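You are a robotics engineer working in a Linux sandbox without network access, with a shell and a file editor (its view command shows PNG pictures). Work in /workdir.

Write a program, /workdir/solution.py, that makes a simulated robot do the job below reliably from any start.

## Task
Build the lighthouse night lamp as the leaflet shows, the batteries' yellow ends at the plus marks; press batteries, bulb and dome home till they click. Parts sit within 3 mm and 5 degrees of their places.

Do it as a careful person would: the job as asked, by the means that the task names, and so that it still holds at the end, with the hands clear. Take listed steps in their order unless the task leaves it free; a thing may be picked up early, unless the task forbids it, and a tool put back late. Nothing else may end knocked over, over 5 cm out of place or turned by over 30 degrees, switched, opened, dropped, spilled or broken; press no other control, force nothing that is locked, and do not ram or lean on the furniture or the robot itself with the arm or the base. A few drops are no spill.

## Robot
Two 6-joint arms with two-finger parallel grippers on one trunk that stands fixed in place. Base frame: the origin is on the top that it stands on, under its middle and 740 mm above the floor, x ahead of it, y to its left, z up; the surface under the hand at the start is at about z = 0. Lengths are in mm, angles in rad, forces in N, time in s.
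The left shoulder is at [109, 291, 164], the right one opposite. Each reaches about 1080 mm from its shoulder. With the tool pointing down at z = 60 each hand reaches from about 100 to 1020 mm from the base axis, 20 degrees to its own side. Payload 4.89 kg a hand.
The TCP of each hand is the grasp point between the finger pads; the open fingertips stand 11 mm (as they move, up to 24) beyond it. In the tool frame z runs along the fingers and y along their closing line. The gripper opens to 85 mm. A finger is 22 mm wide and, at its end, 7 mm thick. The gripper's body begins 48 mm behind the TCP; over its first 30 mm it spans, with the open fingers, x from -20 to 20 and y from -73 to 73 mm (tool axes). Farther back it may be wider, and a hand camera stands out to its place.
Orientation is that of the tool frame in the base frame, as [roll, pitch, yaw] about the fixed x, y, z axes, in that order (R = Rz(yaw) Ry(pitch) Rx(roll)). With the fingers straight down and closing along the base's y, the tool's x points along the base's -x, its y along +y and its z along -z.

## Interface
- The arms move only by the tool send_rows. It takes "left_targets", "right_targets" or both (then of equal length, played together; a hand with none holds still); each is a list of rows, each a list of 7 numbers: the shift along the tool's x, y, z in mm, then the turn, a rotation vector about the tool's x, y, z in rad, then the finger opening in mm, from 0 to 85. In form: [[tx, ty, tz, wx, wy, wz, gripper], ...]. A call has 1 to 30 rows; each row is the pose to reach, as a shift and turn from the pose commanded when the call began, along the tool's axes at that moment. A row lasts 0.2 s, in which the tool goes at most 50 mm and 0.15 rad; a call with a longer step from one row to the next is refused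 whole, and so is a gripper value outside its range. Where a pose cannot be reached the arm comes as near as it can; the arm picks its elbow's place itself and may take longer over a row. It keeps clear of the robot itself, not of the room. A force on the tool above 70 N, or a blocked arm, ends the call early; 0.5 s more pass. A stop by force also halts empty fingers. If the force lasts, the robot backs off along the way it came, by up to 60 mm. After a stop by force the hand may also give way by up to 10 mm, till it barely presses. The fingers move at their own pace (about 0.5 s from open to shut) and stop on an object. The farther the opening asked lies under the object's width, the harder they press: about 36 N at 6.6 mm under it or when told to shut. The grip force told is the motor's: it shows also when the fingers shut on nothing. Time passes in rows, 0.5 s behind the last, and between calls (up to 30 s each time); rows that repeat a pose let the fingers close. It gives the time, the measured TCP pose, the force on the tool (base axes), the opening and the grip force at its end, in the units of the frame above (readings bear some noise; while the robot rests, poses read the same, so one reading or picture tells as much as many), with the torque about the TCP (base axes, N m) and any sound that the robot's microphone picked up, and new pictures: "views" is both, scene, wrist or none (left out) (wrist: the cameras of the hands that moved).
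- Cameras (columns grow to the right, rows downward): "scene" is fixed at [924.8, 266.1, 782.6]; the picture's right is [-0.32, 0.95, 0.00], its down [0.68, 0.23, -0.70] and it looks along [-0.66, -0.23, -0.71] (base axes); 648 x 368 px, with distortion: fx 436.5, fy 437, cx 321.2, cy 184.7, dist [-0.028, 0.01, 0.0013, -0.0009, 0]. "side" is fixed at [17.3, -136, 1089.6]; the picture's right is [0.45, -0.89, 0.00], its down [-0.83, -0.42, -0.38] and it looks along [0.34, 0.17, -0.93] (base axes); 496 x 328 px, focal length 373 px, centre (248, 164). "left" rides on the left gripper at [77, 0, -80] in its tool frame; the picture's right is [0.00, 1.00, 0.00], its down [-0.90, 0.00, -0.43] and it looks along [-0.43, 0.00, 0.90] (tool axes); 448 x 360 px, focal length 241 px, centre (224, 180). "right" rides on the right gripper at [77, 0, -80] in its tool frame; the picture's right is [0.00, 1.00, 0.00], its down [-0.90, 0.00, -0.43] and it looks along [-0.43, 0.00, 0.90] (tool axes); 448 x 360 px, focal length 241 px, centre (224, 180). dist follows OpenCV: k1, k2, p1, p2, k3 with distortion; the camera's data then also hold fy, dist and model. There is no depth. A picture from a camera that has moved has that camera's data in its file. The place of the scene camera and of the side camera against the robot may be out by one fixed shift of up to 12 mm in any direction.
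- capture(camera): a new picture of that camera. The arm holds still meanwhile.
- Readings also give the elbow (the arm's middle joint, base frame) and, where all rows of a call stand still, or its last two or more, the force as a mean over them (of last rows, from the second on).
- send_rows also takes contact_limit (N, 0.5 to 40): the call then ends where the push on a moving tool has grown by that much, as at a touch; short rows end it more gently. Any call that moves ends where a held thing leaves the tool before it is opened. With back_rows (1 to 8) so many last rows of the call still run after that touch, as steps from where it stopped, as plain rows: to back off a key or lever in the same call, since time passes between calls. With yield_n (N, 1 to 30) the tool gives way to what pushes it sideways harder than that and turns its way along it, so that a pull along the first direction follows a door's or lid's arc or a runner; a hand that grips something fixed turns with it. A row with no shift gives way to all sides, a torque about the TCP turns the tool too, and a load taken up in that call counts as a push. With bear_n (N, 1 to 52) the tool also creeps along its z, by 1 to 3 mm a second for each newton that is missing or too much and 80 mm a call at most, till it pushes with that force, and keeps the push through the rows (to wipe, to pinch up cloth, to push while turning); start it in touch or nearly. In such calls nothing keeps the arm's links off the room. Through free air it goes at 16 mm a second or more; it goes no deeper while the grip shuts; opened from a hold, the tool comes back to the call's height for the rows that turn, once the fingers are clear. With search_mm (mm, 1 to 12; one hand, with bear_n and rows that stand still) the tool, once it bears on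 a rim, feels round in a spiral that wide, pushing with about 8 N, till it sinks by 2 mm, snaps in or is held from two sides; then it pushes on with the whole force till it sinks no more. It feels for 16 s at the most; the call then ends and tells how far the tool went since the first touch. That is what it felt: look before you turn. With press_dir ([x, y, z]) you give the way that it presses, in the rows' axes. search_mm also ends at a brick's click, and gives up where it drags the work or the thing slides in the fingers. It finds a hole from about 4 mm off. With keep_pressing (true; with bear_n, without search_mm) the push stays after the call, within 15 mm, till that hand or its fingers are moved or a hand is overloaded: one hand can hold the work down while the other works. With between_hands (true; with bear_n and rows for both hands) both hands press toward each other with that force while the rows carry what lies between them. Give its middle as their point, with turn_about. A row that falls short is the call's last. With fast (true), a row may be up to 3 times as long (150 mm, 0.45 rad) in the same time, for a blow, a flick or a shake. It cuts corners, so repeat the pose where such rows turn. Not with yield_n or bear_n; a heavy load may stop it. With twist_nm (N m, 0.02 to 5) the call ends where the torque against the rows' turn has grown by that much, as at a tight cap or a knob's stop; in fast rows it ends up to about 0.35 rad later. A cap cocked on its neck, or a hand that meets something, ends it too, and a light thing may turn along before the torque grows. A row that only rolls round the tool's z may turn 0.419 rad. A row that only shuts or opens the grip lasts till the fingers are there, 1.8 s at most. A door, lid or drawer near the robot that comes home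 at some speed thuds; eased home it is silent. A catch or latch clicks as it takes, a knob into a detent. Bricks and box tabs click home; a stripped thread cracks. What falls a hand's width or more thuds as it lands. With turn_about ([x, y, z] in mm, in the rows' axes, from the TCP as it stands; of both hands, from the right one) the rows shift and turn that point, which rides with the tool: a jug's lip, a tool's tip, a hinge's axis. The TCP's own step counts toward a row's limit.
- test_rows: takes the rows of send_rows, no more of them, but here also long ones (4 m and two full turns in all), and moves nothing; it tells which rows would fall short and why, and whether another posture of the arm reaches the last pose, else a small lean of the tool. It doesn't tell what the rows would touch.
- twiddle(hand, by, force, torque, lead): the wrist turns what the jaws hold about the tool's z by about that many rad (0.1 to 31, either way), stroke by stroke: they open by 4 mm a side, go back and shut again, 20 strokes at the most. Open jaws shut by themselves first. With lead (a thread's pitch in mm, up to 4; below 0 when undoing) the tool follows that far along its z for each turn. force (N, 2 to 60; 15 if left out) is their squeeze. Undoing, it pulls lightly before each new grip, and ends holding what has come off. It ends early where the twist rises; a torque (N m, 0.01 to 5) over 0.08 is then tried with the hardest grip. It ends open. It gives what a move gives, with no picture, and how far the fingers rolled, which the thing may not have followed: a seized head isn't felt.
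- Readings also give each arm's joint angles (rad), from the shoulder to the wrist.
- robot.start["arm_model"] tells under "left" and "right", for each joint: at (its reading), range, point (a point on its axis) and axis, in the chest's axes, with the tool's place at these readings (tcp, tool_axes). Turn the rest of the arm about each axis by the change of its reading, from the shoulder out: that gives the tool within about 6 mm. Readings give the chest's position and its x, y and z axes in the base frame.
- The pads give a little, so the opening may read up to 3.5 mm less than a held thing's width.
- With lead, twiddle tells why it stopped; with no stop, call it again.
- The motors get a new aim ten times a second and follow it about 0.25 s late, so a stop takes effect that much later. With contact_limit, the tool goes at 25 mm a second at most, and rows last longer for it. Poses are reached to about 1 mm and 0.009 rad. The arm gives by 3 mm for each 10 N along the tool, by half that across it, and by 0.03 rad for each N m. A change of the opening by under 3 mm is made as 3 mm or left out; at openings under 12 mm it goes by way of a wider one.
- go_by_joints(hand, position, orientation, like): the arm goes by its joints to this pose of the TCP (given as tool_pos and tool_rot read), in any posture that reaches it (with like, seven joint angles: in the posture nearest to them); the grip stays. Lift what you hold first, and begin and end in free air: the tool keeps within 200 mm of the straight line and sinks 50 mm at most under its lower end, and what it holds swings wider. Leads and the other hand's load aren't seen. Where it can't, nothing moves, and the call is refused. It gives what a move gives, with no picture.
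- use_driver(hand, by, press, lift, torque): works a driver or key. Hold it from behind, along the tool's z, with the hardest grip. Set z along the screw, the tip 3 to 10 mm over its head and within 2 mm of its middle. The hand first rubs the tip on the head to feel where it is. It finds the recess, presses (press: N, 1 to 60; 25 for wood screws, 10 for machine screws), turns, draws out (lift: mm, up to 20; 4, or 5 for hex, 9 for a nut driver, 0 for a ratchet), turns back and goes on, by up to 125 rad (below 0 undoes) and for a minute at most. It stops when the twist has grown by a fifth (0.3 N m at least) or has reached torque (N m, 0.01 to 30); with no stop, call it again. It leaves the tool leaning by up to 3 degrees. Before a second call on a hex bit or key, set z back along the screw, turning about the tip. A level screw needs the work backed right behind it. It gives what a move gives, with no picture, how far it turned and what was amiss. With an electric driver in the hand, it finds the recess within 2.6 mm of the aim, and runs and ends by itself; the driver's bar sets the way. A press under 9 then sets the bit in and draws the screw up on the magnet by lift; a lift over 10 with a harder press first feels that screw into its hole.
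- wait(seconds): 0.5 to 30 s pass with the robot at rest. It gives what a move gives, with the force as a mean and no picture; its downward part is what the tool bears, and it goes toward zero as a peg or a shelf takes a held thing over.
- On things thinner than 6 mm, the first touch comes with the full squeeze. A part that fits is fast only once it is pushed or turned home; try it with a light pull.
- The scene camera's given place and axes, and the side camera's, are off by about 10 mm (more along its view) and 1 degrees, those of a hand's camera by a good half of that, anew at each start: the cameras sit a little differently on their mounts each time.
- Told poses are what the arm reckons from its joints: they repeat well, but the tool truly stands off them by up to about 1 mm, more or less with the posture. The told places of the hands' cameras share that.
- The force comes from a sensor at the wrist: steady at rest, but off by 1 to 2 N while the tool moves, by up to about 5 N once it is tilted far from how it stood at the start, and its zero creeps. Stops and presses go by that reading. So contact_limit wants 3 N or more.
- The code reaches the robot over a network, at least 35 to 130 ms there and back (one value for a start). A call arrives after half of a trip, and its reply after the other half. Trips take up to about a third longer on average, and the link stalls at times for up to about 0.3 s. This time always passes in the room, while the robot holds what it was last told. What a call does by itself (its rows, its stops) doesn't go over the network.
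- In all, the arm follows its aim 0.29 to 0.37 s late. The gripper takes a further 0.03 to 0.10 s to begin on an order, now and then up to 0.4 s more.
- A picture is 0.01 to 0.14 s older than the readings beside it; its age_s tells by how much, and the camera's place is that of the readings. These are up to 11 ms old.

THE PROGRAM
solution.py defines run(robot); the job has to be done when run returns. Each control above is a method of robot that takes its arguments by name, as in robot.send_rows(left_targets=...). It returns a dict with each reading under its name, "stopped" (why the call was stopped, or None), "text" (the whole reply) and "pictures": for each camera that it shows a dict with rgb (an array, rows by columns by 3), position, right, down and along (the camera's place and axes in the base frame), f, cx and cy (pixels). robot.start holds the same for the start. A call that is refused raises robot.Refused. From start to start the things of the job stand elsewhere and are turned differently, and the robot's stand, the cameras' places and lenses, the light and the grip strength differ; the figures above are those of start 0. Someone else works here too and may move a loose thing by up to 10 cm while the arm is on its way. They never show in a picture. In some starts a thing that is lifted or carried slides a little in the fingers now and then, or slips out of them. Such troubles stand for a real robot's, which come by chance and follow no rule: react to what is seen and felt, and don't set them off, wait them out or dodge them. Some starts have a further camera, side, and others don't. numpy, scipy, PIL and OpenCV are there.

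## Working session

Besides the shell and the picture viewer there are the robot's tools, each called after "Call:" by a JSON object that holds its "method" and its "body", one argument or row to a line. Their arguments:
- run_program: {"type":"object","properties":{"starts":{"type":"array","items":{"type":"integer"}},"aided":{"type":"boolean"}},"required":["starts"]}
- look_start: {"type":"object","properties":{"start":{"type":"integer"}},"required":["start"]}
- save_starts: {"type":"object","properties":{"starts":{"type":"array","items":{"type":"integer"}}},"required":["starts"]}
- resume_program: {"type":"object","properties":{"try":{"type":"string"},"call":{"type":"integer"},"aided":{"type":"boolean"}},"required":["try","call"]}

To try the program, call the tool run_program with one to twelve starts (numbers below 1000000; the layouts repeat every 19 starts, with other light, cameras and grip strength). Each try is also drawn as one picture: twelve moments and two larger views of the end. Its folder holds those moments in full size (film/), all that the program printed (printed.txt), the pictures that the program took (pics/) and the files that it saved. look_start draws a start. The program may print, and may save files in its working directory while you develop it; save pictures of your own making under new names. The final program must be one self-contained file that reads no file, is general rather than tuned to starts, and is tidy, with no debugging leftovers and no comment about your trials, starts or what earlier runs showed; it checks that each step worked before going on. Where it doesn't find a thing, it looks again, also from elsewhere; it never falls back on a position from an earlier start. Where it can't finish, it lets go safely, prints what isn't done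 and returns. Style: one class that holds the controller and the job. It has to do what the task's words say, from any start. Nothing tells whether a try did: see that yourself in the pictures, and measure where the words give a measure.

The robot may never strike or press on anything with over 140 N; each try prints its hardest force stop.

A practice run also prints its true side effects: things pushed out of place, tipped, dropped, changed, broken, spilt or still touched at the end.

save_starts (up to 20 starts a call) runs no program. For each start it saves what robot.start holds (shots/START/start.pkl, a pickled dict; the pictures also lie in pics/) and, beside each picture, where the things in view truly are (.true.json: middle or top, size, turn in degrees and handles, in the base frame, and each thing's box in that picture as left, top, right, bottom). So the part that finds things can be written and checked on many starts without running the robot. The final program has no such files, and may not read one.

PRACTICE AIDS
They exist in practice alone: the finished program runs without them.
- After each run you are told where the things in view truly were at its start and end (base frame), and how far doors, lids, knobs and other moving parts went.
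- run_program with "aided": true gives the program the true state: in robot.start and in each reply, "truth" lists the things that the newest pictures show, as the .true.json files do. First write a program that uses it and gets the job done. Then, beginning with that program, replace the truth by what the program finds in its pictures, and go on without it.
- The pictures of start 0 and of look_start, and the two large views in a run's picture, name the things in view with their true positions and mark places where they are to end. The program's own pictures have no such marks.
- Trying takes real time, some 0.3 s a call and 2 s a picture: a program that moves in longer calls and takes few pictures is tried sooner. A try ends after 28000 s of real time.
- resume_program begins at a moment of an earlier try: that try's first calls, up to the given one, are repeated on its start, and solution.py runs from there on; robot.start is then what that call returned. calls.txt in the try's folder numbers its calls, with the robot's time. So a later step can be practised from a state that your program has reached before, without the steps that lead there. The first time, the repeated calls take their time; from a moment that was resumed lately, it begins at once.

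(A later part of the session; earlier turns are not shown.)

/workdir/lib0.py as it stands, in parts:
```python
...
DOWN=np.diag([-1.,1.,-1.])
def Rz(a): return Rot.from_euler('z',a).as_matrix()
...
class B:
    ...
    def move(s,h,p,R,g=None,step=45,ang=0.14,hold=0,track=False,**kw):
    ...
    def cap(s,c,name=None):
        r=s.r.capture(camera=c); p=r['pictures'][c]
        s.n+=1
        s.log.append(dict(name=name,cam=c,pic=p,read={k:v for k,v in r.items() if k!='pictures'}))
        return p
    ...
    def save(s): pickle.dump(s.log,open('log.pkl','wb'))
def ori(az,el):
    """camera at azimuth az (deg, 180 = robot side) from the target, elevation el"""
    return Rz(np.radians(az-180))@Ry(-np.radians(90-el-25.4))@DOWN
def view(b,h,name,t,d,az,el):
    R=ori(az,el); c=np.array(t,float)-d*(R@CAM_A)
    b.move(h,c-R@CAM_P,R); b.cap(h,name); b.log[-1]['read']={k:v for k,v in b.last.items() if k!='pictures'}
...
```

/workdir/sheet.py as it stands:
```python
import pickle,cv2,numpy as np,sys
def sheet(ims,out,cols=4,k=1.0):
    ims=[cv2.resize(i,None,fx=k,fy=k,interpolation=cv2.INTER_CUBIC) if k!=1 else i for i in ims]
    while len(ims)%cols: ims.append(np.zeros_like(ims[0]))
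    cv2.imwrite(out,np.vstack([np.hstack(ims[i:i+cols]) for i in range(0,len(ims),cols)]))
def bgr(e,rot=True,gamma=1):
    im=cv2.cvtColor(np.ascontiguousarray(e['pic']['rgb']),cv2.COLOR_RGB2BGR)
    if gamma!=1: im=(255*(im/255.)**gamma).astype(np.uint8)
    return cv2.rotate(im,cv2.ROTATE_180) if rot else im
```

View /workdir/v/a.png

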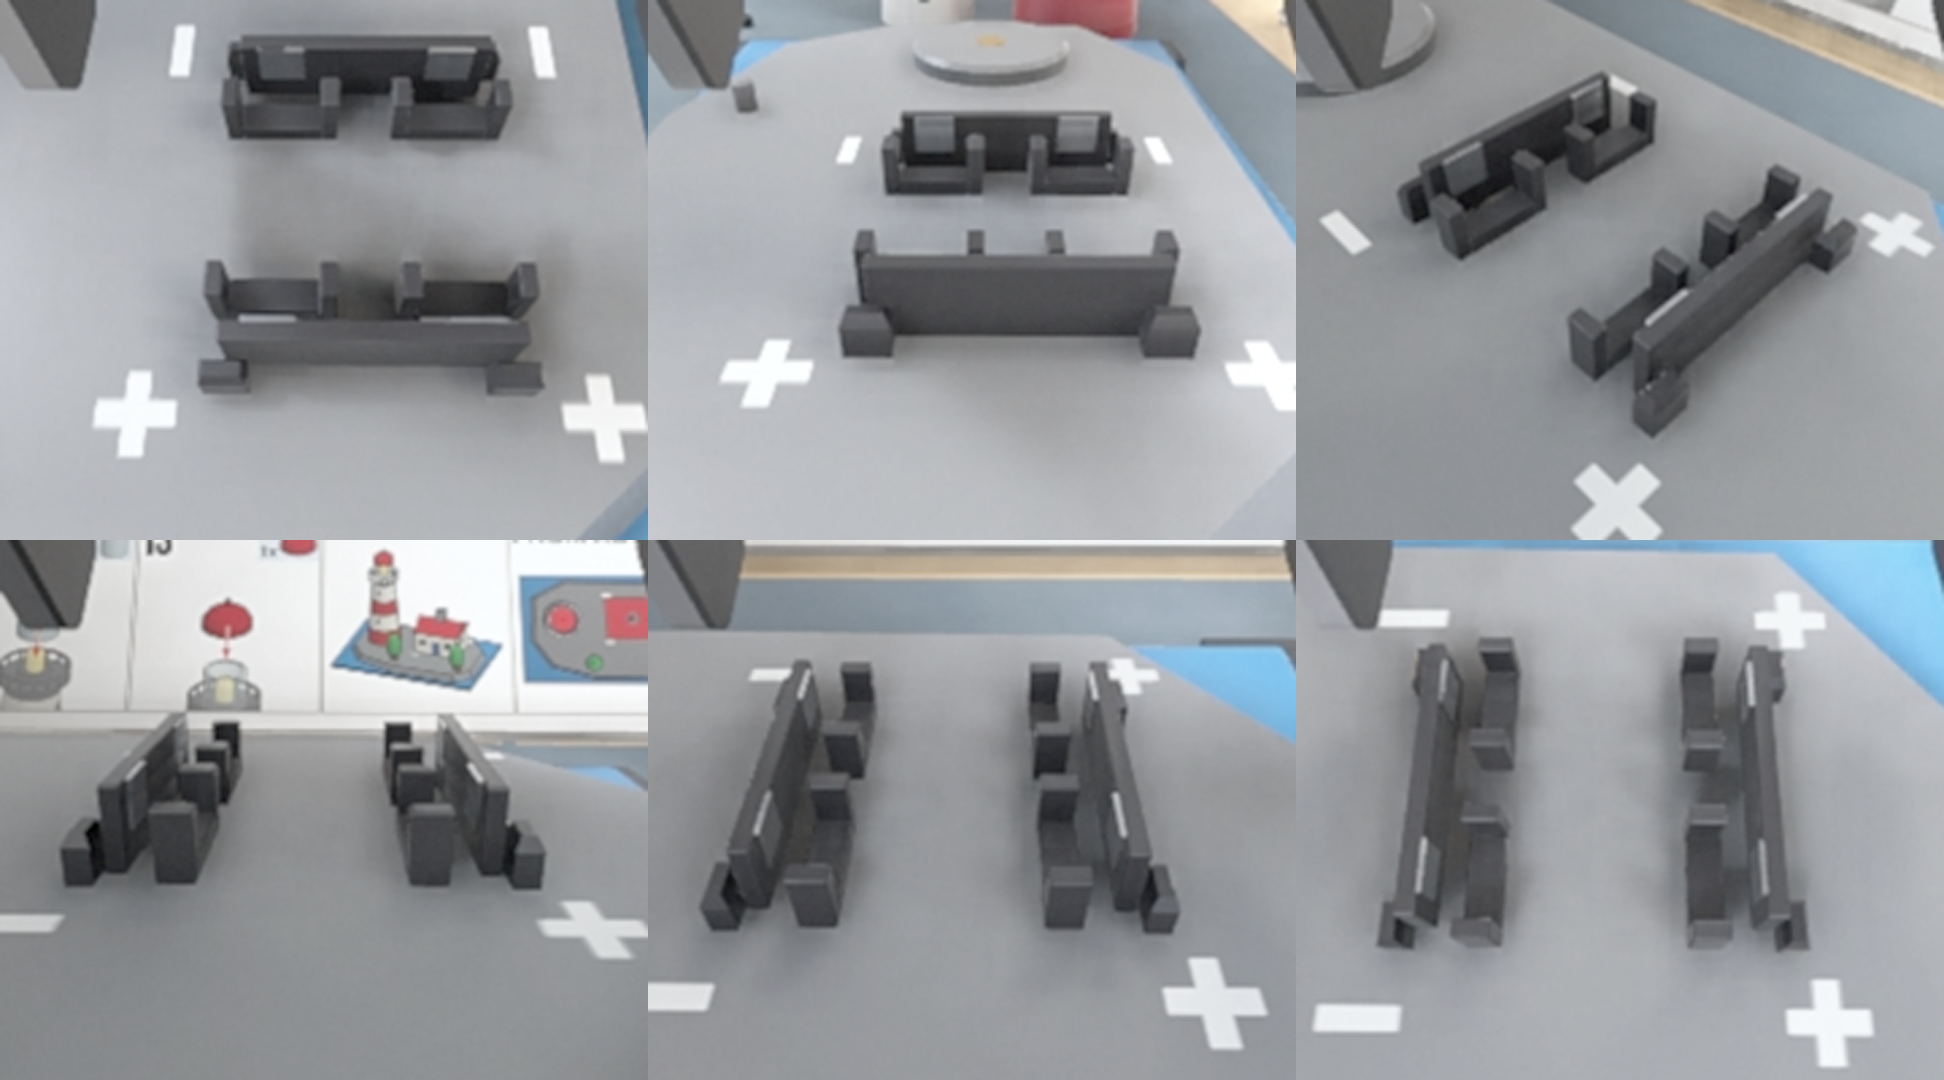

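```bash
cd /workdir; python3 -c "
from sheet import *
L=pickle.load(open('runs/004_start0/log.pkl','rb'))
sheet([bgr(L[i],gamma=.7)[90:290,104:344] for i in (22,23,24,25,26,27,28,19,30,31,32,33)],'v/a.png',4,2)
sheet([bgr(L[i],gamma=.8)[100:280,114:334] for i in (46,47,49,50,51,52,53,54)],'v/b.png',4,2)
"
```

```text
(no output)
```

View /workdir/v/a.png

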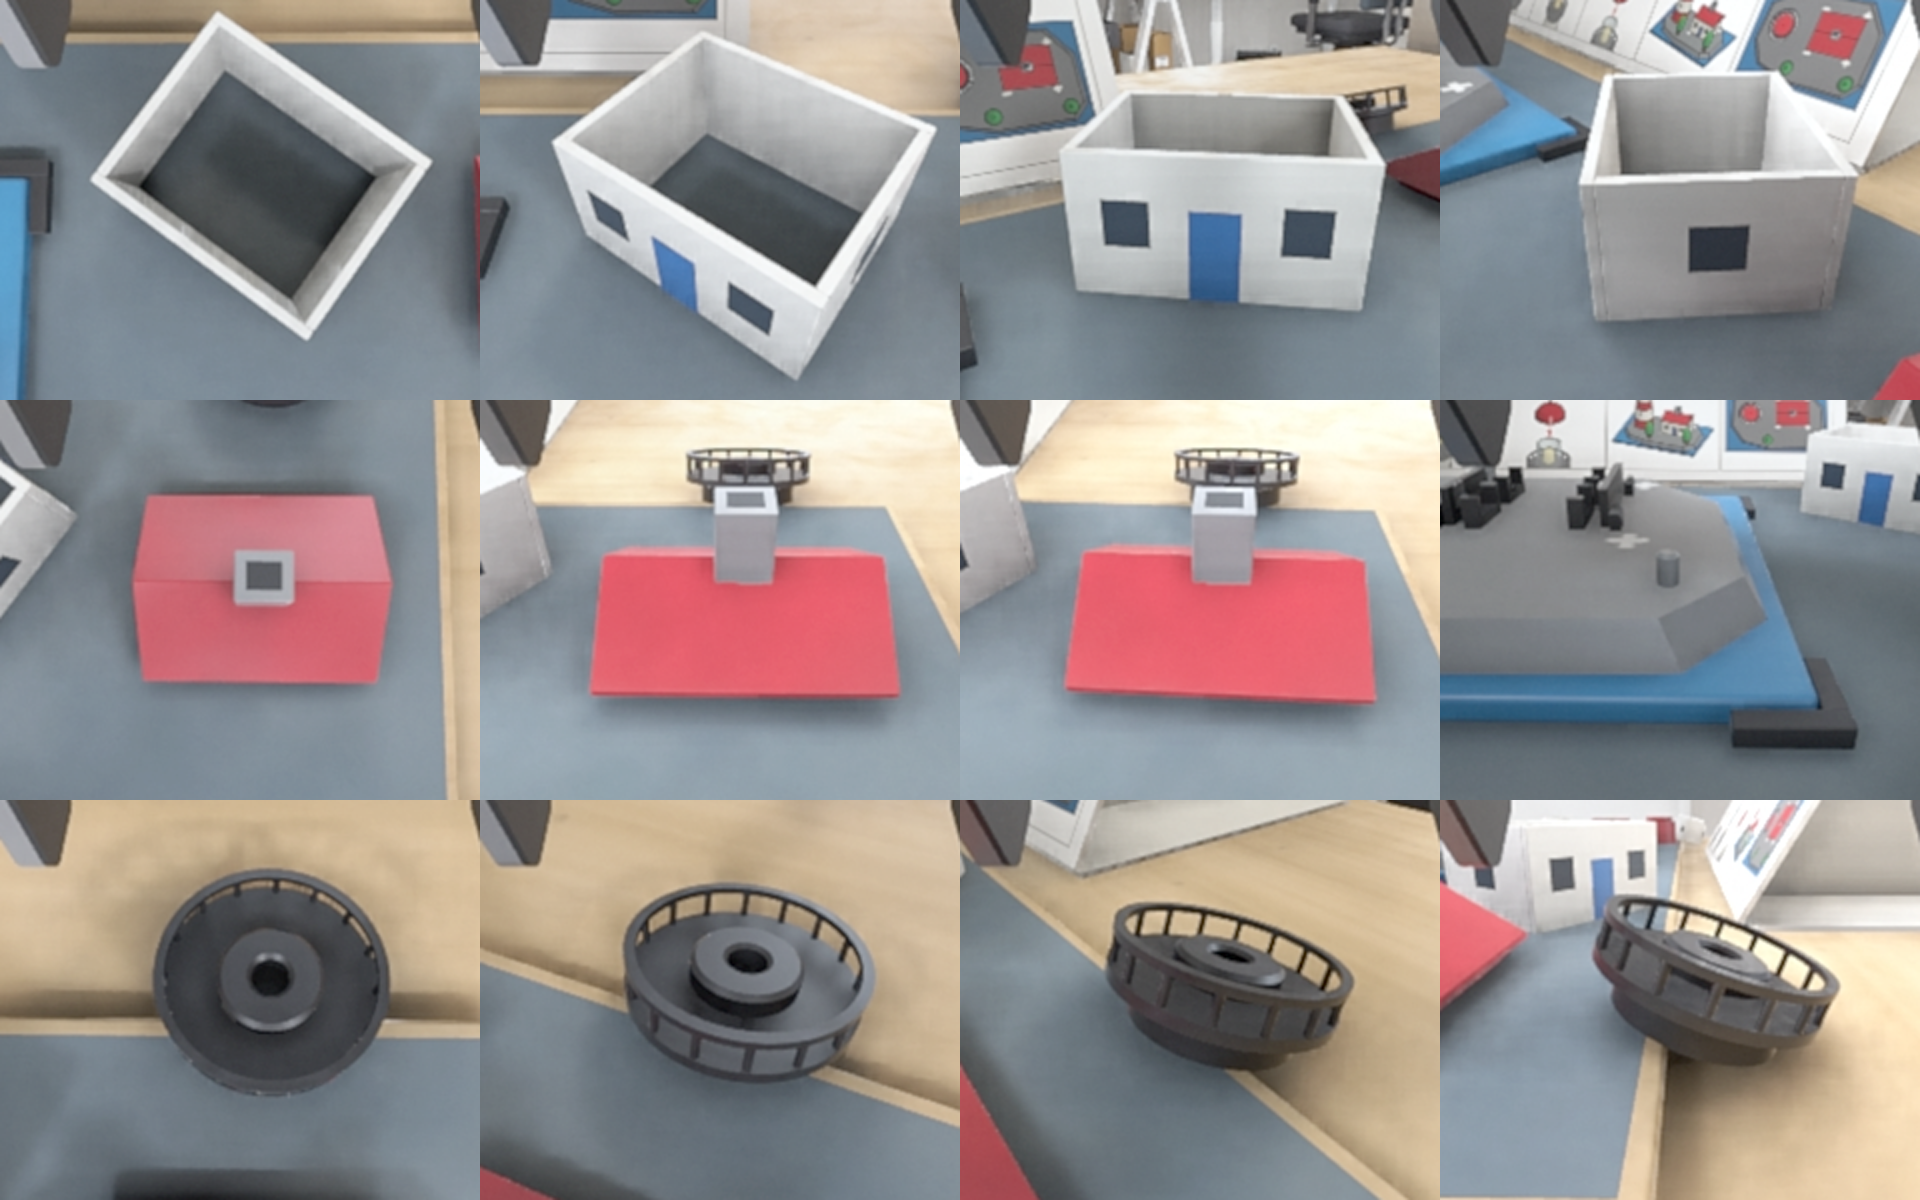

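View /workdir/v/b.png

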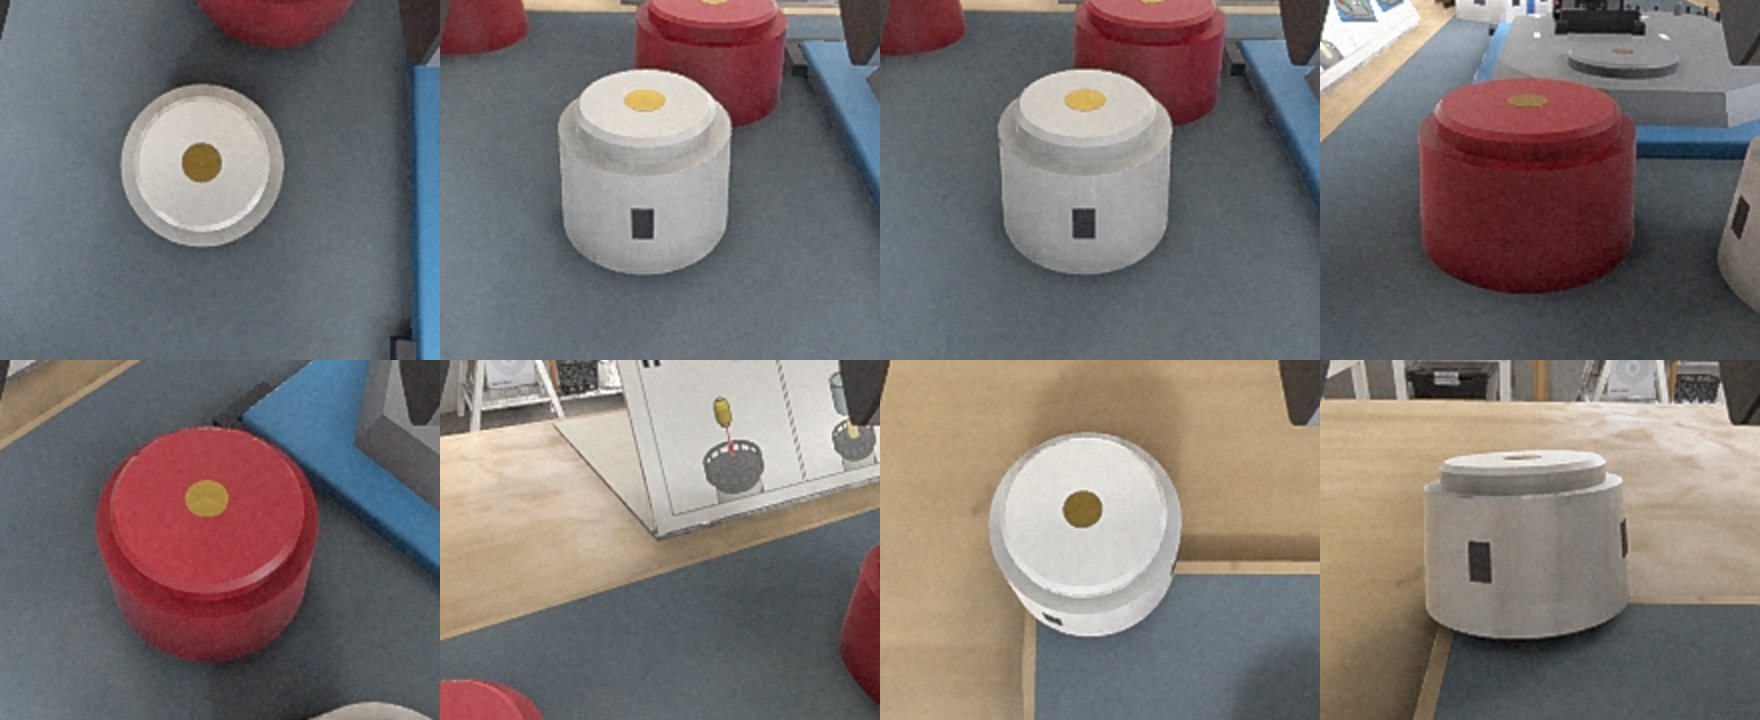

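```bash
cd /workdir; cat > cal0.py <<'E'
import pickle,cv2,numpy as np
from scipy.spatial.transform import Rotation as Rot
from scipy.optimize import least_squares
from sheet import *
def camR(p): 
    M=np.column_stack([p['right'],p['down'],p['along']]); u,s,vt=np.linalg.svd(M); return u@vt
def proj(p,X,x=np.zeros(8)):
    R=camR(p); c=p['position']+R@x[:3]; R=R@Rot.from_rotvec(x[3:6]).as_matrix()
    q=(np.asarray(X,float)-c)@R
    n=q[...,:2]/q[...,2:]
    n=n*(1+x[7]*(n**2).sum(-1,keepdims=True))
    return n*p['f']*(1+x[6])+[p['cx']-.5,p['cy']-.5]
if __name__=='__main__':
  L=pickle.load(open('runs/004_start0/log.pkl','rb'))
  M0=np.array([[385,-72,29],[313,-72,29],[385,2,29],[313,2,29],[347,80,35.]])
  M0=np.array([[385,-68,29],[309,-68,29],[385,8,29],[309,8,29],[347,82,35.]])
  obs=[]
  for i,e in enumerate(L):
    if e['name'] not in('cal','clips'): continue
    im=e['pic']['rgb'].astype(float); uv=proj(e['pic'],M0)
    g=im.min(2); gold=(im[...,0]+im[...,1])/2-im[...,2]
    for k,(u,v) in enumerate(uv):
        d=np.linalg.norm(M0[k]-e['pic']['position']); r=int(241*20/d)
        u,v=int(u),int(v)
        if u<r or v<r or u>447-r or v>359-r: continue
        w=(g if k<4 else gold)[v-r:v+r+1,u-r:u+r+1]; w=cv2.GaussianBlur(w,(0,0),.6)
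        bg=np.median(w); hi=np.percentile(w,99)
        if hi-bg<35: continue
        n,lab,st,ce=cv2.connectedComponentsWithStats((w>(bg+hi)/2).astype(np.uint8))
        c=[j for j in range(1,n) if st[j,0]>0 and st[j,1]>0 and st[j,0]+st[j,2]<2*r+1 and st[j,1]+st[j,3]<2*r+1 and st[j,4]>10]
        if not c: continue
        j=max(c,key=lambda j:st[j,4])
        m=cv2.dilate((lab==j).astype(np.uint8),np.ones((3,3)))
        ww=np.clip((w-bg)/(hi-bg)*1.6-.3,0,1)*m; yy,xx=np.mgrid[:2*r+1,:2*r+1]
        obs.append((i,k,u-r+(ww*xx).sum()/ww.sum(),v-r+(ww*yy).sum()/ww.sum()))
  out={}
  for h in ('right','left'):
   for free in (0,1):
    O=[o for o in obs if L[o[0]]['cam']==h]
    def res(x):
        M=x[8:].reshape(5,3)
        return np.concatenate([proj(L[i]['pic'],M[k],x[:8])-[u,v] for i,k,u,v in O]+[x[6:8]*(1e-3 if free else 1e5)])
    s=least_squares(res,np.r_[np.zeros(8),M0.ravel()],loss='soft_l1',f_scale=.5)
    r=s.fun[:-2].reshape(-1,2); print(h,len(O),np.round(s.x[:8],4),'med',np.median(np.linalg.norm(r,axis=1)))
    print(np.round(s.x[8:].reshape(5,3),2).tolist())
    if not free: out[h]=s.x[:8]
    if free:
      for i in sorted({o[0] for o in O}): print(i,[np.round(r[j],1).tolist() for j,o in enumerate(O) if o[0]==i])
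  pickle.dump(out,open('cal_s0.pkl','wb'))
E
python3 cal0.py
```

```text
right 84 [ 5.65740e+00 -9.51700e-01  1.57771e+01 -7.90000e-03  8.70000e-03
 -8.10000e-03  0.00000e+00  0.00000e+00] med 0.2689856945000736
[[387.94, -56.23, 29.12], [313.65, -56.32, 29.16], [387.64, 17.9, 29.03], [313.46, 17.52, 29.1], [348.22, 84.73, 34.84]]
right 84 [ 5.72810e+00 -9.99300e-01  1.54256e+01 -8.10000e-03  8.30000e-03
 -7.40000e-03  2.50000e-03  2.20000e-03] med 0.27042486871117744
[[387.88, -56.22, 29.09], [313.6, -56.29, 29.1], [387.62, 17.86, 29.02], [313.47, 17.55, 29.08], [348.28, 84.68, 34.77]]
0 [[0.0, 0.1], [-0.0, -0.0], [-0.1, 0.1], [0.1, 0.1], [0.1, 0.1]]
1 [[-0.4, 0.2], [-0.1, -0.0], [-0.3, 0.0], [-0.1, 0.1], [-0.0, 0.2]]
2 [[0.0, 0.1], [-0.1, -0.0], [-0.1, -0.0], [-0.1, -0.2]]
3 [[0.4, -0.5], [0.3, -0.7], [0.3, -0.5], [0.3, -0.6]]
4 [[-0.4, 0.0], [-0.5, 0.0], [4.0, 1.5], [-0.2, 0.0], [-0.1, 0.1]]
5 [[4.6, 0.0], [-0.1, -0.1], [-1.5, 0.4], [-0.0, 0.1], [0.4, 0.4]]
6 [[-0.1, -0.5], [0.1, 0.1], [0.3, 0.3], [-0.1, 0.1], [0.3, 0.3]]
7 [[-0.3, -0.0], [-0.2, -0.1], [0.0, 0.1], [-0.2, -0.1], [-0.0, -0.1]]
8 [[-0.1, -0.0], [0.1, -0.1], [0.3, -0.1], [0.1, -0.1], [-0.0, -0.0]]
9 [[-0.0, 0.4], [-0.1, 0.1], [0.2, 0.2], [0.2, 0.2], [0.1, 0.4]]
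10 [[0.1, -0.2], [0.1, -0.3], [0.1, -0.1], [0.0, -0.2], [0.1, -0.2]]
11 [[-0.0, 0.2], [-0.2, 0.4], [-0.2, 0.6], [-0.0, 0.5]]
12 [[0.1, 0.3], [-0.3, 0.2], [-0.1, 0.4], [-0.1, 0.1]]
13 [[-0.1, 0.1], [0.3, -0.3], [-0.1, -0.2], [0.2, -0.5]]
14 [[-0.3, -0.1], [-0.1, 0.1], [0.5, -0.7], [0.1, -0.1]]
15 [[8.3, 0.2], [1.0, -0.1], [1.4, 0.1]]
16 [[1.8, -0.3], [-0.4, -0.1], [-4.9, 0.0]]
17 [[-0.0, -0.2], [0.2, 0.2], [0.3, -0.2], [-0.5, 0.0]]
18 [[-0.4, -0.3], [-0.3, -0.4], [0.1, -0.4], [-0.4, -0.3], [-0.3, -0.4]]
left 41 [-3.42620e+00  3.51710e+00  1.38206e+01  6.00000e-03 -3.50000e-03
 -8.40000e-03  0.00000e+00 -0.00000e+00] med 0.1362063383317735
[[386.94, -56.13, 28.63], [313.47, -56.04, 28.53], [386.97, 17.42, 28.67], [313.52, 17.32, 28.57], [348.2, 83.83, 34.2]]
left 41 [-3.17290e+00  3.09360e+00  1.68026e+01  3.90000e-03 -4.80000e-03
 -7.30000e-03  4.40000e-03 -4.79000e-02] med 0.14819898192639933
[[386.41, -55.44, 28.59], [313.76, -55.15, 28.5], [386.19, 17.33, 28.78], [314.12, 17.31, 28.63], [348.26, 82.89, 34.13]]
34 [[-0.1, 0.0]]
35 [[-0.2, -0.3], [0.0, -0.2], [-0.0, -0.0], [0.1, -0.2], [0.1, -0.1]]
36 [[0.2, -0.1], [-0.1, 0.1], [-0.1, 0.1], [-0.0, -0.1], [-0.0, 0.1]]
37 [[-0.1, 0.4], [-0.1, 0.1], [0.1, -0.1], [0.1, 0.2], [0.1, 0.2]]
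38 [[2.4, -0.2], [-0.0, -0.3]]
39 [[-0.0, -0.1], [0.0, 0.0], [0.0, -0.0]]
40 [[0.1, -0.1], [0.2, -0.0]]
41 [[-0.2, 0.1], [-0.2, 0.1], [-0.1, 0.1], [-0.2, 0.2]]
42 [[-0.3, 0.0], [0.0, -0.1], [0.0, -0.1], [0.1, 0.0]]
43 [[0.1, -0.1], [0.2, 0.0], [0.0, 0.1], [0.1, 0.0]]
44 [[-0.0, 0.1]]
45 [[0.1, -0.2], [-0.2, 0.1], [-0.1, 0.0], [-0.2, -0.0], [-0.1, 0.0]]
```

```bash
cd /workdir; cat > kin0.py <<'E'
UPPER,FORE,WRIST,FLANGE,SIDE=425.,392.,100.,242.,134.
MIR=np.array([1.,-1,1])
def fk(h,q):
    Z=np.array([0,0,1.]); hd=np.array([np.cos(q[0]),np.sin(q[0]),0]); n=np.array([-hd[1],hd[0],0])
    u=lambda a: hd*np.sin(a)+Z*np.cos(a)
    B=np.array([60,-420,164.]); phi=q[1]+q[2]-q[3]; f=u(phi+np.pi/2)
    W=B+UPPER*u(q[1])+FORE*u(q[1]+q[2])+SIDE*n+WRIST*f
    tz=-u(phi)*np.sin(q[4])+n*np.cos(q[4]); tx=-f*np.cos(q[5])+np.cross(tz,-f)*np.sin(q[5]); p=W+FLANGE*tz
    if h=='left': p,tx,tz=p*MIR,tx*MIR,tz*MIR
    return p,np.column_stack([tx,np.cross(tz,tx),tz])
def ik(h,p,R):
    tx,tz=R[:,0],R[:,2]; p=np.array(p,float)
    if h=='left': p,tx,tz=p*MIR,tx*MIR,tz*MIR
    W=p-FLANGE*tz-[60,-420,164.]; rho=np.hypot(W[0],W[1])
    if rho<SIDE+5: return None
    q1=np.arctan2(W[1],W[0])-np.arcsin(SIDE/rho)
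    hd=np.array([np.cos(q1),np.sin(q1),0]); n=np.array([-hd[1],hd[0],0])
    q5=np.arccos(tz@n); phi=np.arctan2(-tz@hd,-tz[2]); f=hd*np.cos(phi)-np.array([0,0,np.sin(phi)])
    r,z=(W-WRIST*f)@hd,(W-WRIST*f)[2]
    c=(r*r+z*z-UPPER**2-FORE**2)/(2*UPPER*FORE)
    if abs(c)>1: return None
    q3=np.arccos(c); q2=np.arctan2(r,z)-np.arctan2(FORE*np.sin(q3),UPPER+FORE*c)
    return np.array([q1,q2,q3,q2+q3-phi,q5,np.arctan2(tx@np.cross(tz,-f),-tx@f)])
def jq(rd,h): return np.delete(rd[h+'_joint angles'],2)
E
cat lib0.py kin0.py > /tmp/k.py; cat >> /tmp/k.py <<'E'
L=pickle.load(open('runs/004_start0/log.pkl','rb'))
for e in L[::6]:
    h=e['cam']; rd=e['read']; q=jq(rd,h); p,R=fk(h,q); R1=Rot.from_euler('xyz',rd[h+'_tool_rot']).as_matrix()
    print(h,np.round(p-rd[h+'_tool_pos'],1),np.round(Rot.from_matrix(R@R1.T).as_rotvec(),3),np.round(ik(h,rd[h+'_tool_pos'],R1)-q,3))
for i in (27,47,52,54):
    e=L[i]; print(jq(e['read'],e['cam']))
E
python3 /tmp/k.py
cat lib0.py kin0.py > solution.py; cat >> solution.py <<'E'
def run(robot):
    b=B(robot)
    b.move('left',[534,456,380],DOWN,track=True)
    b.move('left',[350,520,380],DOWN,track=True)
    b.move('right',[350,-140,380],DOWN,track=True)
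    h='right'
    for i in range(3):
        b.move(h,[300,-250,200],Rz(.5)@DOWN,track=True); b.move(h,[310,-300,100],DOWN,track=True)
    for i in range(4): b.move(h,[310,-300,100],DOWN,track=True)
    for i in range(6): b.move(h,[310+.3*i,-300,100],DOWN,track=True)
    for i in range(5): b.move(h,[310,-300,95-5*i],DOWN,track=True)
    r=robot.test_rows(right_targets=[[0,0,-50,0,0,0,85],[100,0,-50,0,0,0,85],[200,0,-50,0,0,0,85]]); print(r)
    r=robot.test_rows(right_targets=[[0,0,-50,0,0,0,85]]); print(r)
    for g in (85,60,40,14,0):
        b.move(h,[310,-300,45],DOWN,g=g,hold=3)
        r=b.move(h,[310,-300,10],DOWN,contact_limit=4); print('g',r['right_gripper_width'],r['right_tool_pos'],r['right_ft_force'])
        if g==0: print(r['text'])
    b.move(h,[310,-300,60],DOWN)
    r=robot.send_rows(right_targets=[[0,0,0,0,0,0,0]]*15,bear_n=20); b.last=r; print(r['text'])
    b.move(h,[310,-300,200],DOWN)
    b.move(h,[330,-150,200],Rz(np.pi/2)@DOWN,g=85)
    R=ori(90,0)
    b.move('left',[330,250,300],ori(90,10))
    view(b,'left','grip',[330,-150,240],260,90,10)
    b.move(h,[330,-150,200],Rz(np.pi/2)@DOWN,g=14,hold=4); b.cap('left','grip');b.log[-1]['read']={k:v for k,v in b.last.items() if k!='pictures'}; b.cap('right','own')
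    b.move(h,[330,-150,200],DOWN,g=50,hold=4); b.cap('left','grip');b.log[-1]['read']={k:v for k,v in b.last.items() if k!='pictures'}; b.cap('right','own')
    b.save()
E
```

```text
right [-0.1  0.  -0.1] [ 0.001  0.    -0.   ] [ 0.     0.    -0.001 -0.001  0.001 -0.   ]
right [-0.1  0.1  0. ] [-0.001 -0.001  0.001] [-0.001 -0.     0.    -0.    -0.001  0.001]
right [ 0.4 -0.3 -0.1] [-0.001 -0.    -0.001] [ 0.    -0.     0.     0.    -0.001 -0.   ]
right [-0.1  0.2  0.3] [-0.001 -0.001  0.   ] [-0.001  0.     0.001  0.001 -0.001 -0.001]
right [0.3 0.5 0.5] [ 0.001 -0.001  0.   ] [-0.001  0.     0.001  0.    -0.    -0.   ]
right [-0.1 -0.4  0.3] [ 0.001 -0.002 -0.001] [ 0.001  0.002 -0.002 -0.002  0.001  0.001]
left [-0.6  0.2 -0.7] [ 0.     0.002 -0.001] [-0.    -0.    -0.001 -0.     0.001  0.001]
left [-0.4 -0.2 -0.4] [ 0.001 -0.001 -0.001] [-0.001 -0.001 -0.    -0.001 -0.001 -0.   ]
left [-0.   0.2 -0.1] [0.    0.    0.001] [-0.    -0.     0.     0.001 -0.001 -0.001]
left [0.4 0.2 0.2] [ 0.001 -0.001  0.   ] [-0.    -0.     0.001 -0.    -0.001 -0.   ]
[-0.063 -0.326  2.777  2.892  1.545 -0.058]
[ 0.415 -0.183  2.78   3.033  1.754  0.377]
[-0.19  -0.241  2.775  3.056  1.243 -0.559]
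[-0.415  0.119  2.775  3.501  1.326 -0.335]
```

Call:
{"method": "run_program", "body": {
  "starts": [0]
}}

```text
start 0: the program ran to its end; ended at 62 s after 49 calls; force stops 0; side effects: none; picture: runs/005_start0/film.png
truly, at the start (base frame, mm): keeper house middle [419.0, -185.0, 29.0], turned 54.0 degrees; house roof middle [395.0, -300.0, 32.0], turned -90.0 degrees; widest tower ring middle [390.0, 188.0, 27.0], turned 89.0 degrees; second widest tower ring middle [483.0, 390.0, 24.0], turned 159.0 degrees; second narrowest tower ring middle [442.0, 295.0, 27.0], turned 36.0 degrees; narrowest tower ring middle [320.0, 210.0, 27.0], turned -90.0 degrees; lantern gallery middle [485.0, -305.0, 17.0], turned 107.0 degrees; lantern tube middle [87.0, 281.0, 16.0], turned -94.0 degrees; poplar tree middle [151.0, -119.0, 28.0], turned 50.0 degrees; poplar tree middle [149.0, 166.0, 28.0], turned -81.0 degrees; lamp battery middle [160.0, -56.0, 7.0], turned 162.0 degrees; lamp battery middle [130.0, -160.0, 7.0], turned 2.0 degrees; lantern bulb middle [183.0, 390.0, 7.0], turned -90.0 degrees; lantern dome middle [125.0, -302.0, 16.0], turned 68.0 degrees; lighthouse leaflet middle [600.0, 20.0, 133.0], turned -90.0 degrees; lighthouse island base middle [335.0, 20.0, 26.0], turned -90.0 degrees
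truly, at the end (base frame, mm): keeper house middle [419.0, -185.0, 29.0], turned 54.0 degrees; house roof middle [356.0, -271.0, 32.0], turned -92.0 degrees; widest tower ring middle [390.0, 188.0, 27.0], turned 89.0 degrees; second widest tower ring middle [483.0, 390.0, 24.0], turned 159.0 degrees; second narrowest tower ring middle [442.0, 295.0, 27.0], turned 36.0 degrees; narrowest tower ring middle [320.0, 210.0, 27.0], turned -90.0 degrees; lantern gallery middle [485.0, -305.0, 17.0], turned 107.0 degrees; lantern tube middle [87.0, 281.0, 16.0], turned -94.0 degrees; poplar tree middle [151.0, -119.0, 28.0], turned 50.0 degrees; poplar tree middle [149.0, 166.0, 28.0], turned -81.0 degrees; lamp battery middle [160.0, -56.0, 7.0], turned 162.0 degrees; lamp battery middle [130.0, -160.0, 7.0], turned 2.0 degrees; lantern bulb middle [183.0, 390.0, 7.0], turned -90.0 degrees; lantern dome middle [125.0, -302.0, 16.0], turned 68.0 degrees; lighthouse island base middle [335.0, 20.0, 26.0], turned -90.0 degrees; lighthouse kit board middle [335.0, 20.0, 10.0], turned -90.0 degrees
.7]
left_tool_rot: [3.141, 0.0, -3.142]
left_ft_force: [0.4, 0.3, -0.5]
left_moment: [-0.04, 0.05, 0.0]
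left_gripper_width: 85.2
left_grasp_force: 0.1
left_joint angles: [-0.782, -0.506, 0.0, 1.855, 1.349, 1.571, -0.782]
left_elbow: [-80.8, 270.1, 536.1]
right_tool_pos: [309.8, -300.0, 32.8]
right_tool_rot: [-3.137, 0.002, -3.136]
right_ft_force: [-1.2, -0.1, 1.8]
right_moment: [0.04, -0.14, 0.0]
right_gripper_width: 0.0
right_grasp_force: 26.5
right_joint angles: [-0.052, -0.262, 0.0, 2.704, 2.443, 1.576, -0.058]
right_elbow: [-49.0, -407.0, 574.9]
right joints allow a turn about the tool's z of: [2.967, -2.967]
chest position: [-0.1, -0.1, 164.1]
chest axes: [[1.0, 0.0, 0.0], [0.0, 1.0, 0.0], [0.0, 0.0, 1.0]]
stopped in row 1 (right hand): the force on the tool changed by as much as was asked; the commanded pose now lies on the row's line, as far along as the tool got
move right [ 310. -300.   60.] err [-0.1  0.3 -0.3] [ 0.0016  0.001  -0.0036] t 42.7 F [-0.4, 0.4, 0.0] None
clock: 46.4
left_tool_pos: [350.7, 520.0, 379.7]
left_tool_rot: [3.141, 0.0, -3.142]
left_ft_force: [0.0, 0.5, -0.3]
left_mean force: [0.22, 0.39, -0.16]
left_moment: [-0.07, -0.01, 0.0]
left_gripper_width: 85.2
left_grasp_force: 0.1
left_joint angles: [-0.782, -0.506, 0.0, 1.855, 1.349, 1.571, -0.782]
left_elbow: [-80.8, 270.1, 536.1]
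right_tool_pos: [310.3, -299.8, 32.7]
right_tool_rot: [3.141, -0.001, 3.14]
right_ft_force: [-7.2, -0.9, 20.3]
right_mean force: [-4.98, -0.52, 14.54]
right_moment: [0.06, -0.02, 0.02]
right_gripper_width: 0.0
right_grasp_force: 26.3
right_joint angles: [-0.056, -0.26, 0.0, 2.702, 2.44, 1.571, -0.054]
right_elbow: [-48.9, -407.0, 575.2]
right joints allow a turn about the tool's z of: [2.967, -2.967]
chest position: [-0.1, -0.1, 164.1]
chest axes: [[1.0, 0.0, 0.0002], [0.0, 1.0, -0.0002], [-0.0002, 0.0002, 1.0]]
move right [ 310. -300.  200.] err [ 0.2 -0.1 -5.6] [ 0.0006  0.001  -0.0016] t 47.8 F [-0.4, -0.6, 0.7] None
move right [ 330. -150.  200.] err [-0.8  0.2  0.5] [-0.002  -0.0016  0.0018] t 50.9 F [0.0, -0.2, 0.6] None
move left [330. 250. 300.] err [-0.4 -0.3  0.3] [-0.0031  0.0009 -0.0011] t 54.2 F [-0.6, 1.8, -2.9] None
move left [330.   -3.8 301.6] err [ 0.3   0.26 -0.99] [ 0.0049 -0.0015 -0.0017] t 56.1 F [-1.5, 2.2, -2.7] None
move right [ 330. -150.  200.] err [ 0.7  0.4 -0.6] [-0.001   0.0036 -0.0022] t 57.8 F [0.2, 0.5, 1.0] None
move right [ 330. -150.  200.] err [ 0.3 -0.4  0. ] [0.0036 0.002  0.0046] t 61.8 F [-0.1, -0.2, 0.8] None
```

```bash
cd /workdir; d=$(ls -d runs/*start0 | tail -1); echo $d; cut -c1-700 $d/printed.txt | grep -v '^left_\|^chest'
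```

```text
runs/005_start0
move left [534. 456. 380.] err [-0.7 -0.2 -0.4] [-0.0006 -0.      0.0004] t 1.3 F [-0.5, -0.1, -0.1] None
move left [350. 520. 380.] err [ 0.4 -0.2 -0.3] [-0.0016 -0.003  -0.0006] t 3.0 F [0.0, 0.6, -0.2] None
move right [ 350. -140.  380.] err [-0.3 -0.6  0.1] [0.0004 0.     0.0036] t 4.7 F [0.1, 0.7, -0.2] None
move right [ 300. -250.  200.] err [ 0.1 -0.3 -0.4] [0.0014 0.0008 0.0026] t 6.4 F [0.3, -0.2, 0.5] None
move right [ 310. -300.  100.] err [ 0.  -0.5  0.3] [-0.0004 -0.002  -0.0006] t 7.9 F [-0.6, 0.4, 0.7] None
move right [ 300. -250.  200.] err [ 0.  -0.4  0. ] [-0.0035 -0.0053  0.0046] t 9.4 F [0.0, 0.1, -0.5] None
move right [ 310. -300.  100.] err [ 0.1 -0.5  0.2] [-0.0016  0.004   0.0016] t 10.9 F [-0.6, 0.3, -0.6] None
move right [ 300. -250.  200.] err [0.2 0.1 0.3] [-0.0039 -0.0044  0.0046] t 12.4 F [-0.5, 0.1, 0.0] None
move right [ 310. -300.  100.] err [-0.3 -0.8  0.3] [ 0.0016 -0.001   0.0036] t 13.8 F [0.1, 0.5, 1.0] None
move right [ 310. -300.  100.] err [-0.4 -0.7  0.5] [-0.0006 -0.003   0.0056] t 14.7 F [0.3, 0.7, 0.9] None
move right [ 310. -300.  100.] err [-0.4 -0.7  0.5] [-0.0006 -0.003   0.0056] t 15.6 F [0.2, 0.7, 0.9] None
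move right [ 310. -300.  100.] err [-0.4 -0.7  0.5] [-0.0006 -0.003   0.0056] t 16.5 F [0.2, 0.7, 1.2] None
move right [ 310. -300.  100.] err [-0.4 -0.7  0.5] [-0.0006 -0.003   0.0056] t 17.4 F [0.3, 0.6, 1.0] None
move right [ 310. -300.  100.] err [-0.4 -0.7  0.5] [-0.0006 -0.003   0.0056] t 18.2 F [0.1, 0.5, 1.1] None
move right [ 310.3 -300.   100. ] err [ 0.2 -0.3  0.4] [-0.0006 -0.003   0.0056] t 19.1 F [0.2, 0.5, 1.1] None
move right [ 310.6 -300.   100. ] err [-0.1 -0.3  0.4] [-0.0006 -0.003   0.0056] t 20.0 F [0.3, 0.7, 1.1] None
move right [ 310.9 -300.   100. ] err [-0.4 -0.3  0.4] [-0.0006 -0.003   0.0056] t 20.9 F [0.2, 0.7, 1.1] None
move right [ 311.2 -300.   100. ] err [ 0.5 -0.2  0.2] [-0.0006 -0.003   0.0056] t 21.8 F [-0.4, 0.6, 1.1] None
move right [ 311.5 -300.   100. ] err [ 0.1 -0.2  0.2] [-0.0006 -0.003   0.0056] t 22.6 F [-0.5, 0.5, 0.9] None
move right [ 310. -300.   95.] err [-0.1 -0.7  0.1] [-0.0006 -0.003   0.0056] t 23.5 F [-0.1, -0.1, 0.1] None
move right [ 310. -300.   90.] err [ 0.  -0.6  0.4] [-0.0006 -0.003   0.0056] t 24.4 F [-0.3, 0.3, 0.5] None
move right [ 310. -300.   85.] err [ 0.  -0.5  0. ] [-0.0006 -0.003   0.0056] t 25.3 F [0.2, 0.1, 1.3] None
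move right [ 310. -300.   80.] err [ 0.  -0.7  0. ] [-0.0006 -0.003   0.0056] t 26.2 F [-0.8, 0.5, 1.1] None
move right [ 310. -300.   75.] err [ 0.2 -0.7  0.5] [-0.0006 -0.003   0.0056] t 27.1 F [0.1, 0.2, 0.1] None
{'stopped': None, 'text': "right hand would fall short: row 2, 3 (row 2: the arm would meet the robot's body; short by 23.0 mm and 0.0 rad; no clear posture reaches the last pose from here)", 'right hand would fall short': "row 2, 3 (row 2: the arm would meet the robot's body; short by 23.0 mm and 0.0 rad; no clear posture reaches the last pose from here)", 'pictures': {}}
{'stopped': None, 'text': 'every row is in reach', 'every row is in reach': '', 'pictures': {}}
move right [ 310. -300.   45.] err [-0.5  0.4 -0.5] [-0.0036  0.005  -0.0036] t 28.7 F [0.1, 0.9, 1.2] None
move right [ 310. -300.   10.] err [ 0.7  0.4 19.1] [ 0.0016 -0.003  -0.0036] t 30.3 F [-0.7, 1.4, 1.2] stopped in row 1 (right hand): the force on the tool changed by as much as was asked; the commanded pose now lies on the row's line, as far along as the tool got
g 85.2 [310.7, -299.6, 29.1] [-0.7, 1.4, 1.2]
move right [ 310. -300.   45.] err [-1.  -0.3  0.4] [ 0.0006  0.005  -0.0036] t 31.7 F [-0.6, 0.3, 0.0] None
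move right [ 310. -300.   10.] err [-0.8  0.2 25.4] [ 0.0006  0.005  -0.0036] t 33.1 F [-1.0, -0.1, -0.4] stopped in row 1 (right hand): the force on the tool changed by as much as was asked; the commanded pose now lies on the row's line, as far along as the tool got
g 60.5 [309.2, -299.8, 35.4] [-1.0, -0.1, -0.4]
move right [ 310. -300.   45.] err [ 0.3 -0.5  0.5] [ 0.0016 -0.003   0.0056] t 34.6 F [0.2, 0.4, 0.1] None
move right [ 310. -300.   10.] err [-0.2 -0.5 28.9] [ 0.0036 -0.003   0.0056] t 35.9 F [-0.3, 0.2, 0.4] stopped in row 1 (right hand): the force on the tool changed by as much as was asked; the commanded pose now lies on the row's line, as far along as the tool got
g 40.4 [309.8, -300.5, 38.9] [-0.3, 0.2, 0.4]
move right [ 310. -300.   45.] err [ 0.8 -0.2  0. ] [-0.0096  0.002  -0.0036] t 37.3 F [-0.5, 0.6, 0.6] None
move right [ 310. -300.   10.] err [ 0.8  0.  23.1] [ 0.0036 -0.     -0.0036] t 38.8 F [-0.6, 0.1, 2.4] stopped in row 1 (right hand): the force on the tool changed by as much as was asked; the commanded pose now lies on the row's line, as far along as the tool got
g 14.4 [310.8, -300.0, 33.1] [-0.6, 0.1, 2.4]
move right [ 310. -300.   45.] err [-0.4  0.  -0.3] [-0.0046 -0.003   0.0056] t 40.3 F [0.5, 0.3, 0.3] None
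move right [ 310. -300.   10.] err [-0.2  0.  22.8] [-0.0046 -0.002   0.0056] t 41.8 F [-1.2, -0.1, 1.8] stopped in row 1 (right hand): the force on the tool changed by as much as was asked; the commanded pose now lies on the row's line, as far along as the tool got
g 0.0 [309.8, -300.0, 32.8] [-1.2, -0.1, 1.8]
clock: 41.8
right_tool_pos: [309.8, -300.0, 32.8]
right_tool_rot: [-3.137, 0.002, -3.136]
right_ft_force: [-1.2, -0.1, 1.8]
right_moment: [0.04, -0.14, 0.0]
right_gripper_width: 0.0
right_grasp_force: 26.5
right_joint angles: [-0.052, -0.262, 0.0, 2.704, 2.443, 1.576, -0.058]
right_elbow: [-49.0, -407.0, 574.9]
right joints allow a turn about the tool's z of: [2.967, -2.967]
stopped in row 1 (right hand): the force on the tool changed by as much as was asked; the commanded pose now lies on the row's line, as far along as the tool got
move right [ 310. -300.   60.] err [-0.1  0.3 -0.3] [ 0.0016  0.001  -0.0036] t 42.7 F [-0.4, 0.4, 0.0] None
clock: 46.4
right_tool_pos: [310.3, -299.8, 32.7]
right_tool_rot: [3.141, -0.001, 3.14]
right_ft_force: [-7.2, -0.9, 20.3]
right_mean force: [-4.98, -0.52, 14.54]
right_moment: [0.06, -0.02, 0.02]
right_gripper_width: 0.0
right_grasp_force: 26.3
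right_joint angles: [-0.056, -0.26, 0.0, 2.702, 2.44, 1.571, -0.054]
right_elbow: [-48.9, -407.0, 575.2]
right joints allow a turn about the tool's z of: [2.967, -2.967]
move right [ 310. -300.  200.] err [ 0.2 -0.1 -5.6] [ 0.0006  0.001  -0.0016] t 47.8 F [-0.4, -0.6, 0.7] None
move right [ 330. -150.  200.] err [-0.8  0.2  0.5] [-0.002  -0.0016  0.0018] t 50.9 F [0.0, -0.2, 0.6] None
move left [330. 250. 300.] err [-0.4 -0.3  0.3] [-0.0031  0.0009 -0.0011] t 54.2 F [-0.6, 1.8, -2.9] None
move left [330.   -3.8 301.6] err [ 0.3   0.26 -0.99] [ 0.0049 -0.0015 -0.0017] t 56.1 F [-1.5, 2.2, -2.7] None
move right [ 330. -150.  200.] err [ 0.7  0.4 -0.6] [-0.001   0.0036 -0.0022] t 57.8 F [0.2, 0.5, 1.0] None
move right [ 330. -150.  200.] err [ 0.3 -0.4  0. ] [0.0036 0.002  0.0046] t 61.8 F [-0.1, -0.2, 0.8] None
```

```bash
cd /workdir; cat > /tmp/g.py <<'E'
from cal0 import *
L=pickle.load(open('runs/005_start0/log.pkl','rb')); C=pickle.load(open('cal_s0.pkl','rb'))
ims=[]
for e in L:
    if e['name']!='grip': continue
    p=np.array(e['read']['right_tool_pos'])
    xs=np.arange(110,-110,-.4); zs=np.arange(200,-40,-.4)
    X=np.stack(np.broadcast_arrays(p[0]+xs[None],p[1]+0*xs[None],p[2]+zs[:,None]),-1)
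    uv=proj(e['pic'],X,C['left']).astype(np.float32)
    im=cv2.remap(bgr(e,False,.55),uv[...,0],uv[...,1],cv2.INTER_CUBIC)
    for k in range(-100,101,20): u=int((110-k)/.4); cv2.line(im,(u,0),(u,599),(0,255,255),1); cv2.putText(im,str(k),(u+2,595),0,.4,(0,0,255))
    for k in range(-20,200,20): v=int((200-k)/.4); cv2.line(im,(0,v),(549,v),(0,255,255),1); cv2.putText(im,str(k),(2,v-2),0,.4,(0,0,255))
    ims.append(im)
sheet(ims,'v/a.png',3)
E
PYTHONPATH=. python3 /tmp/g.py
```

```text
Traceback (most recent call last):
  File "/tmp/g.py", line 1, in <module>
    from cal0 import *
  File "/workdir/cal0.py", line 1, in <module>
    import pickle,cv2,numpy as np
ModuleNotFoundError: No module named 'cv2'
```

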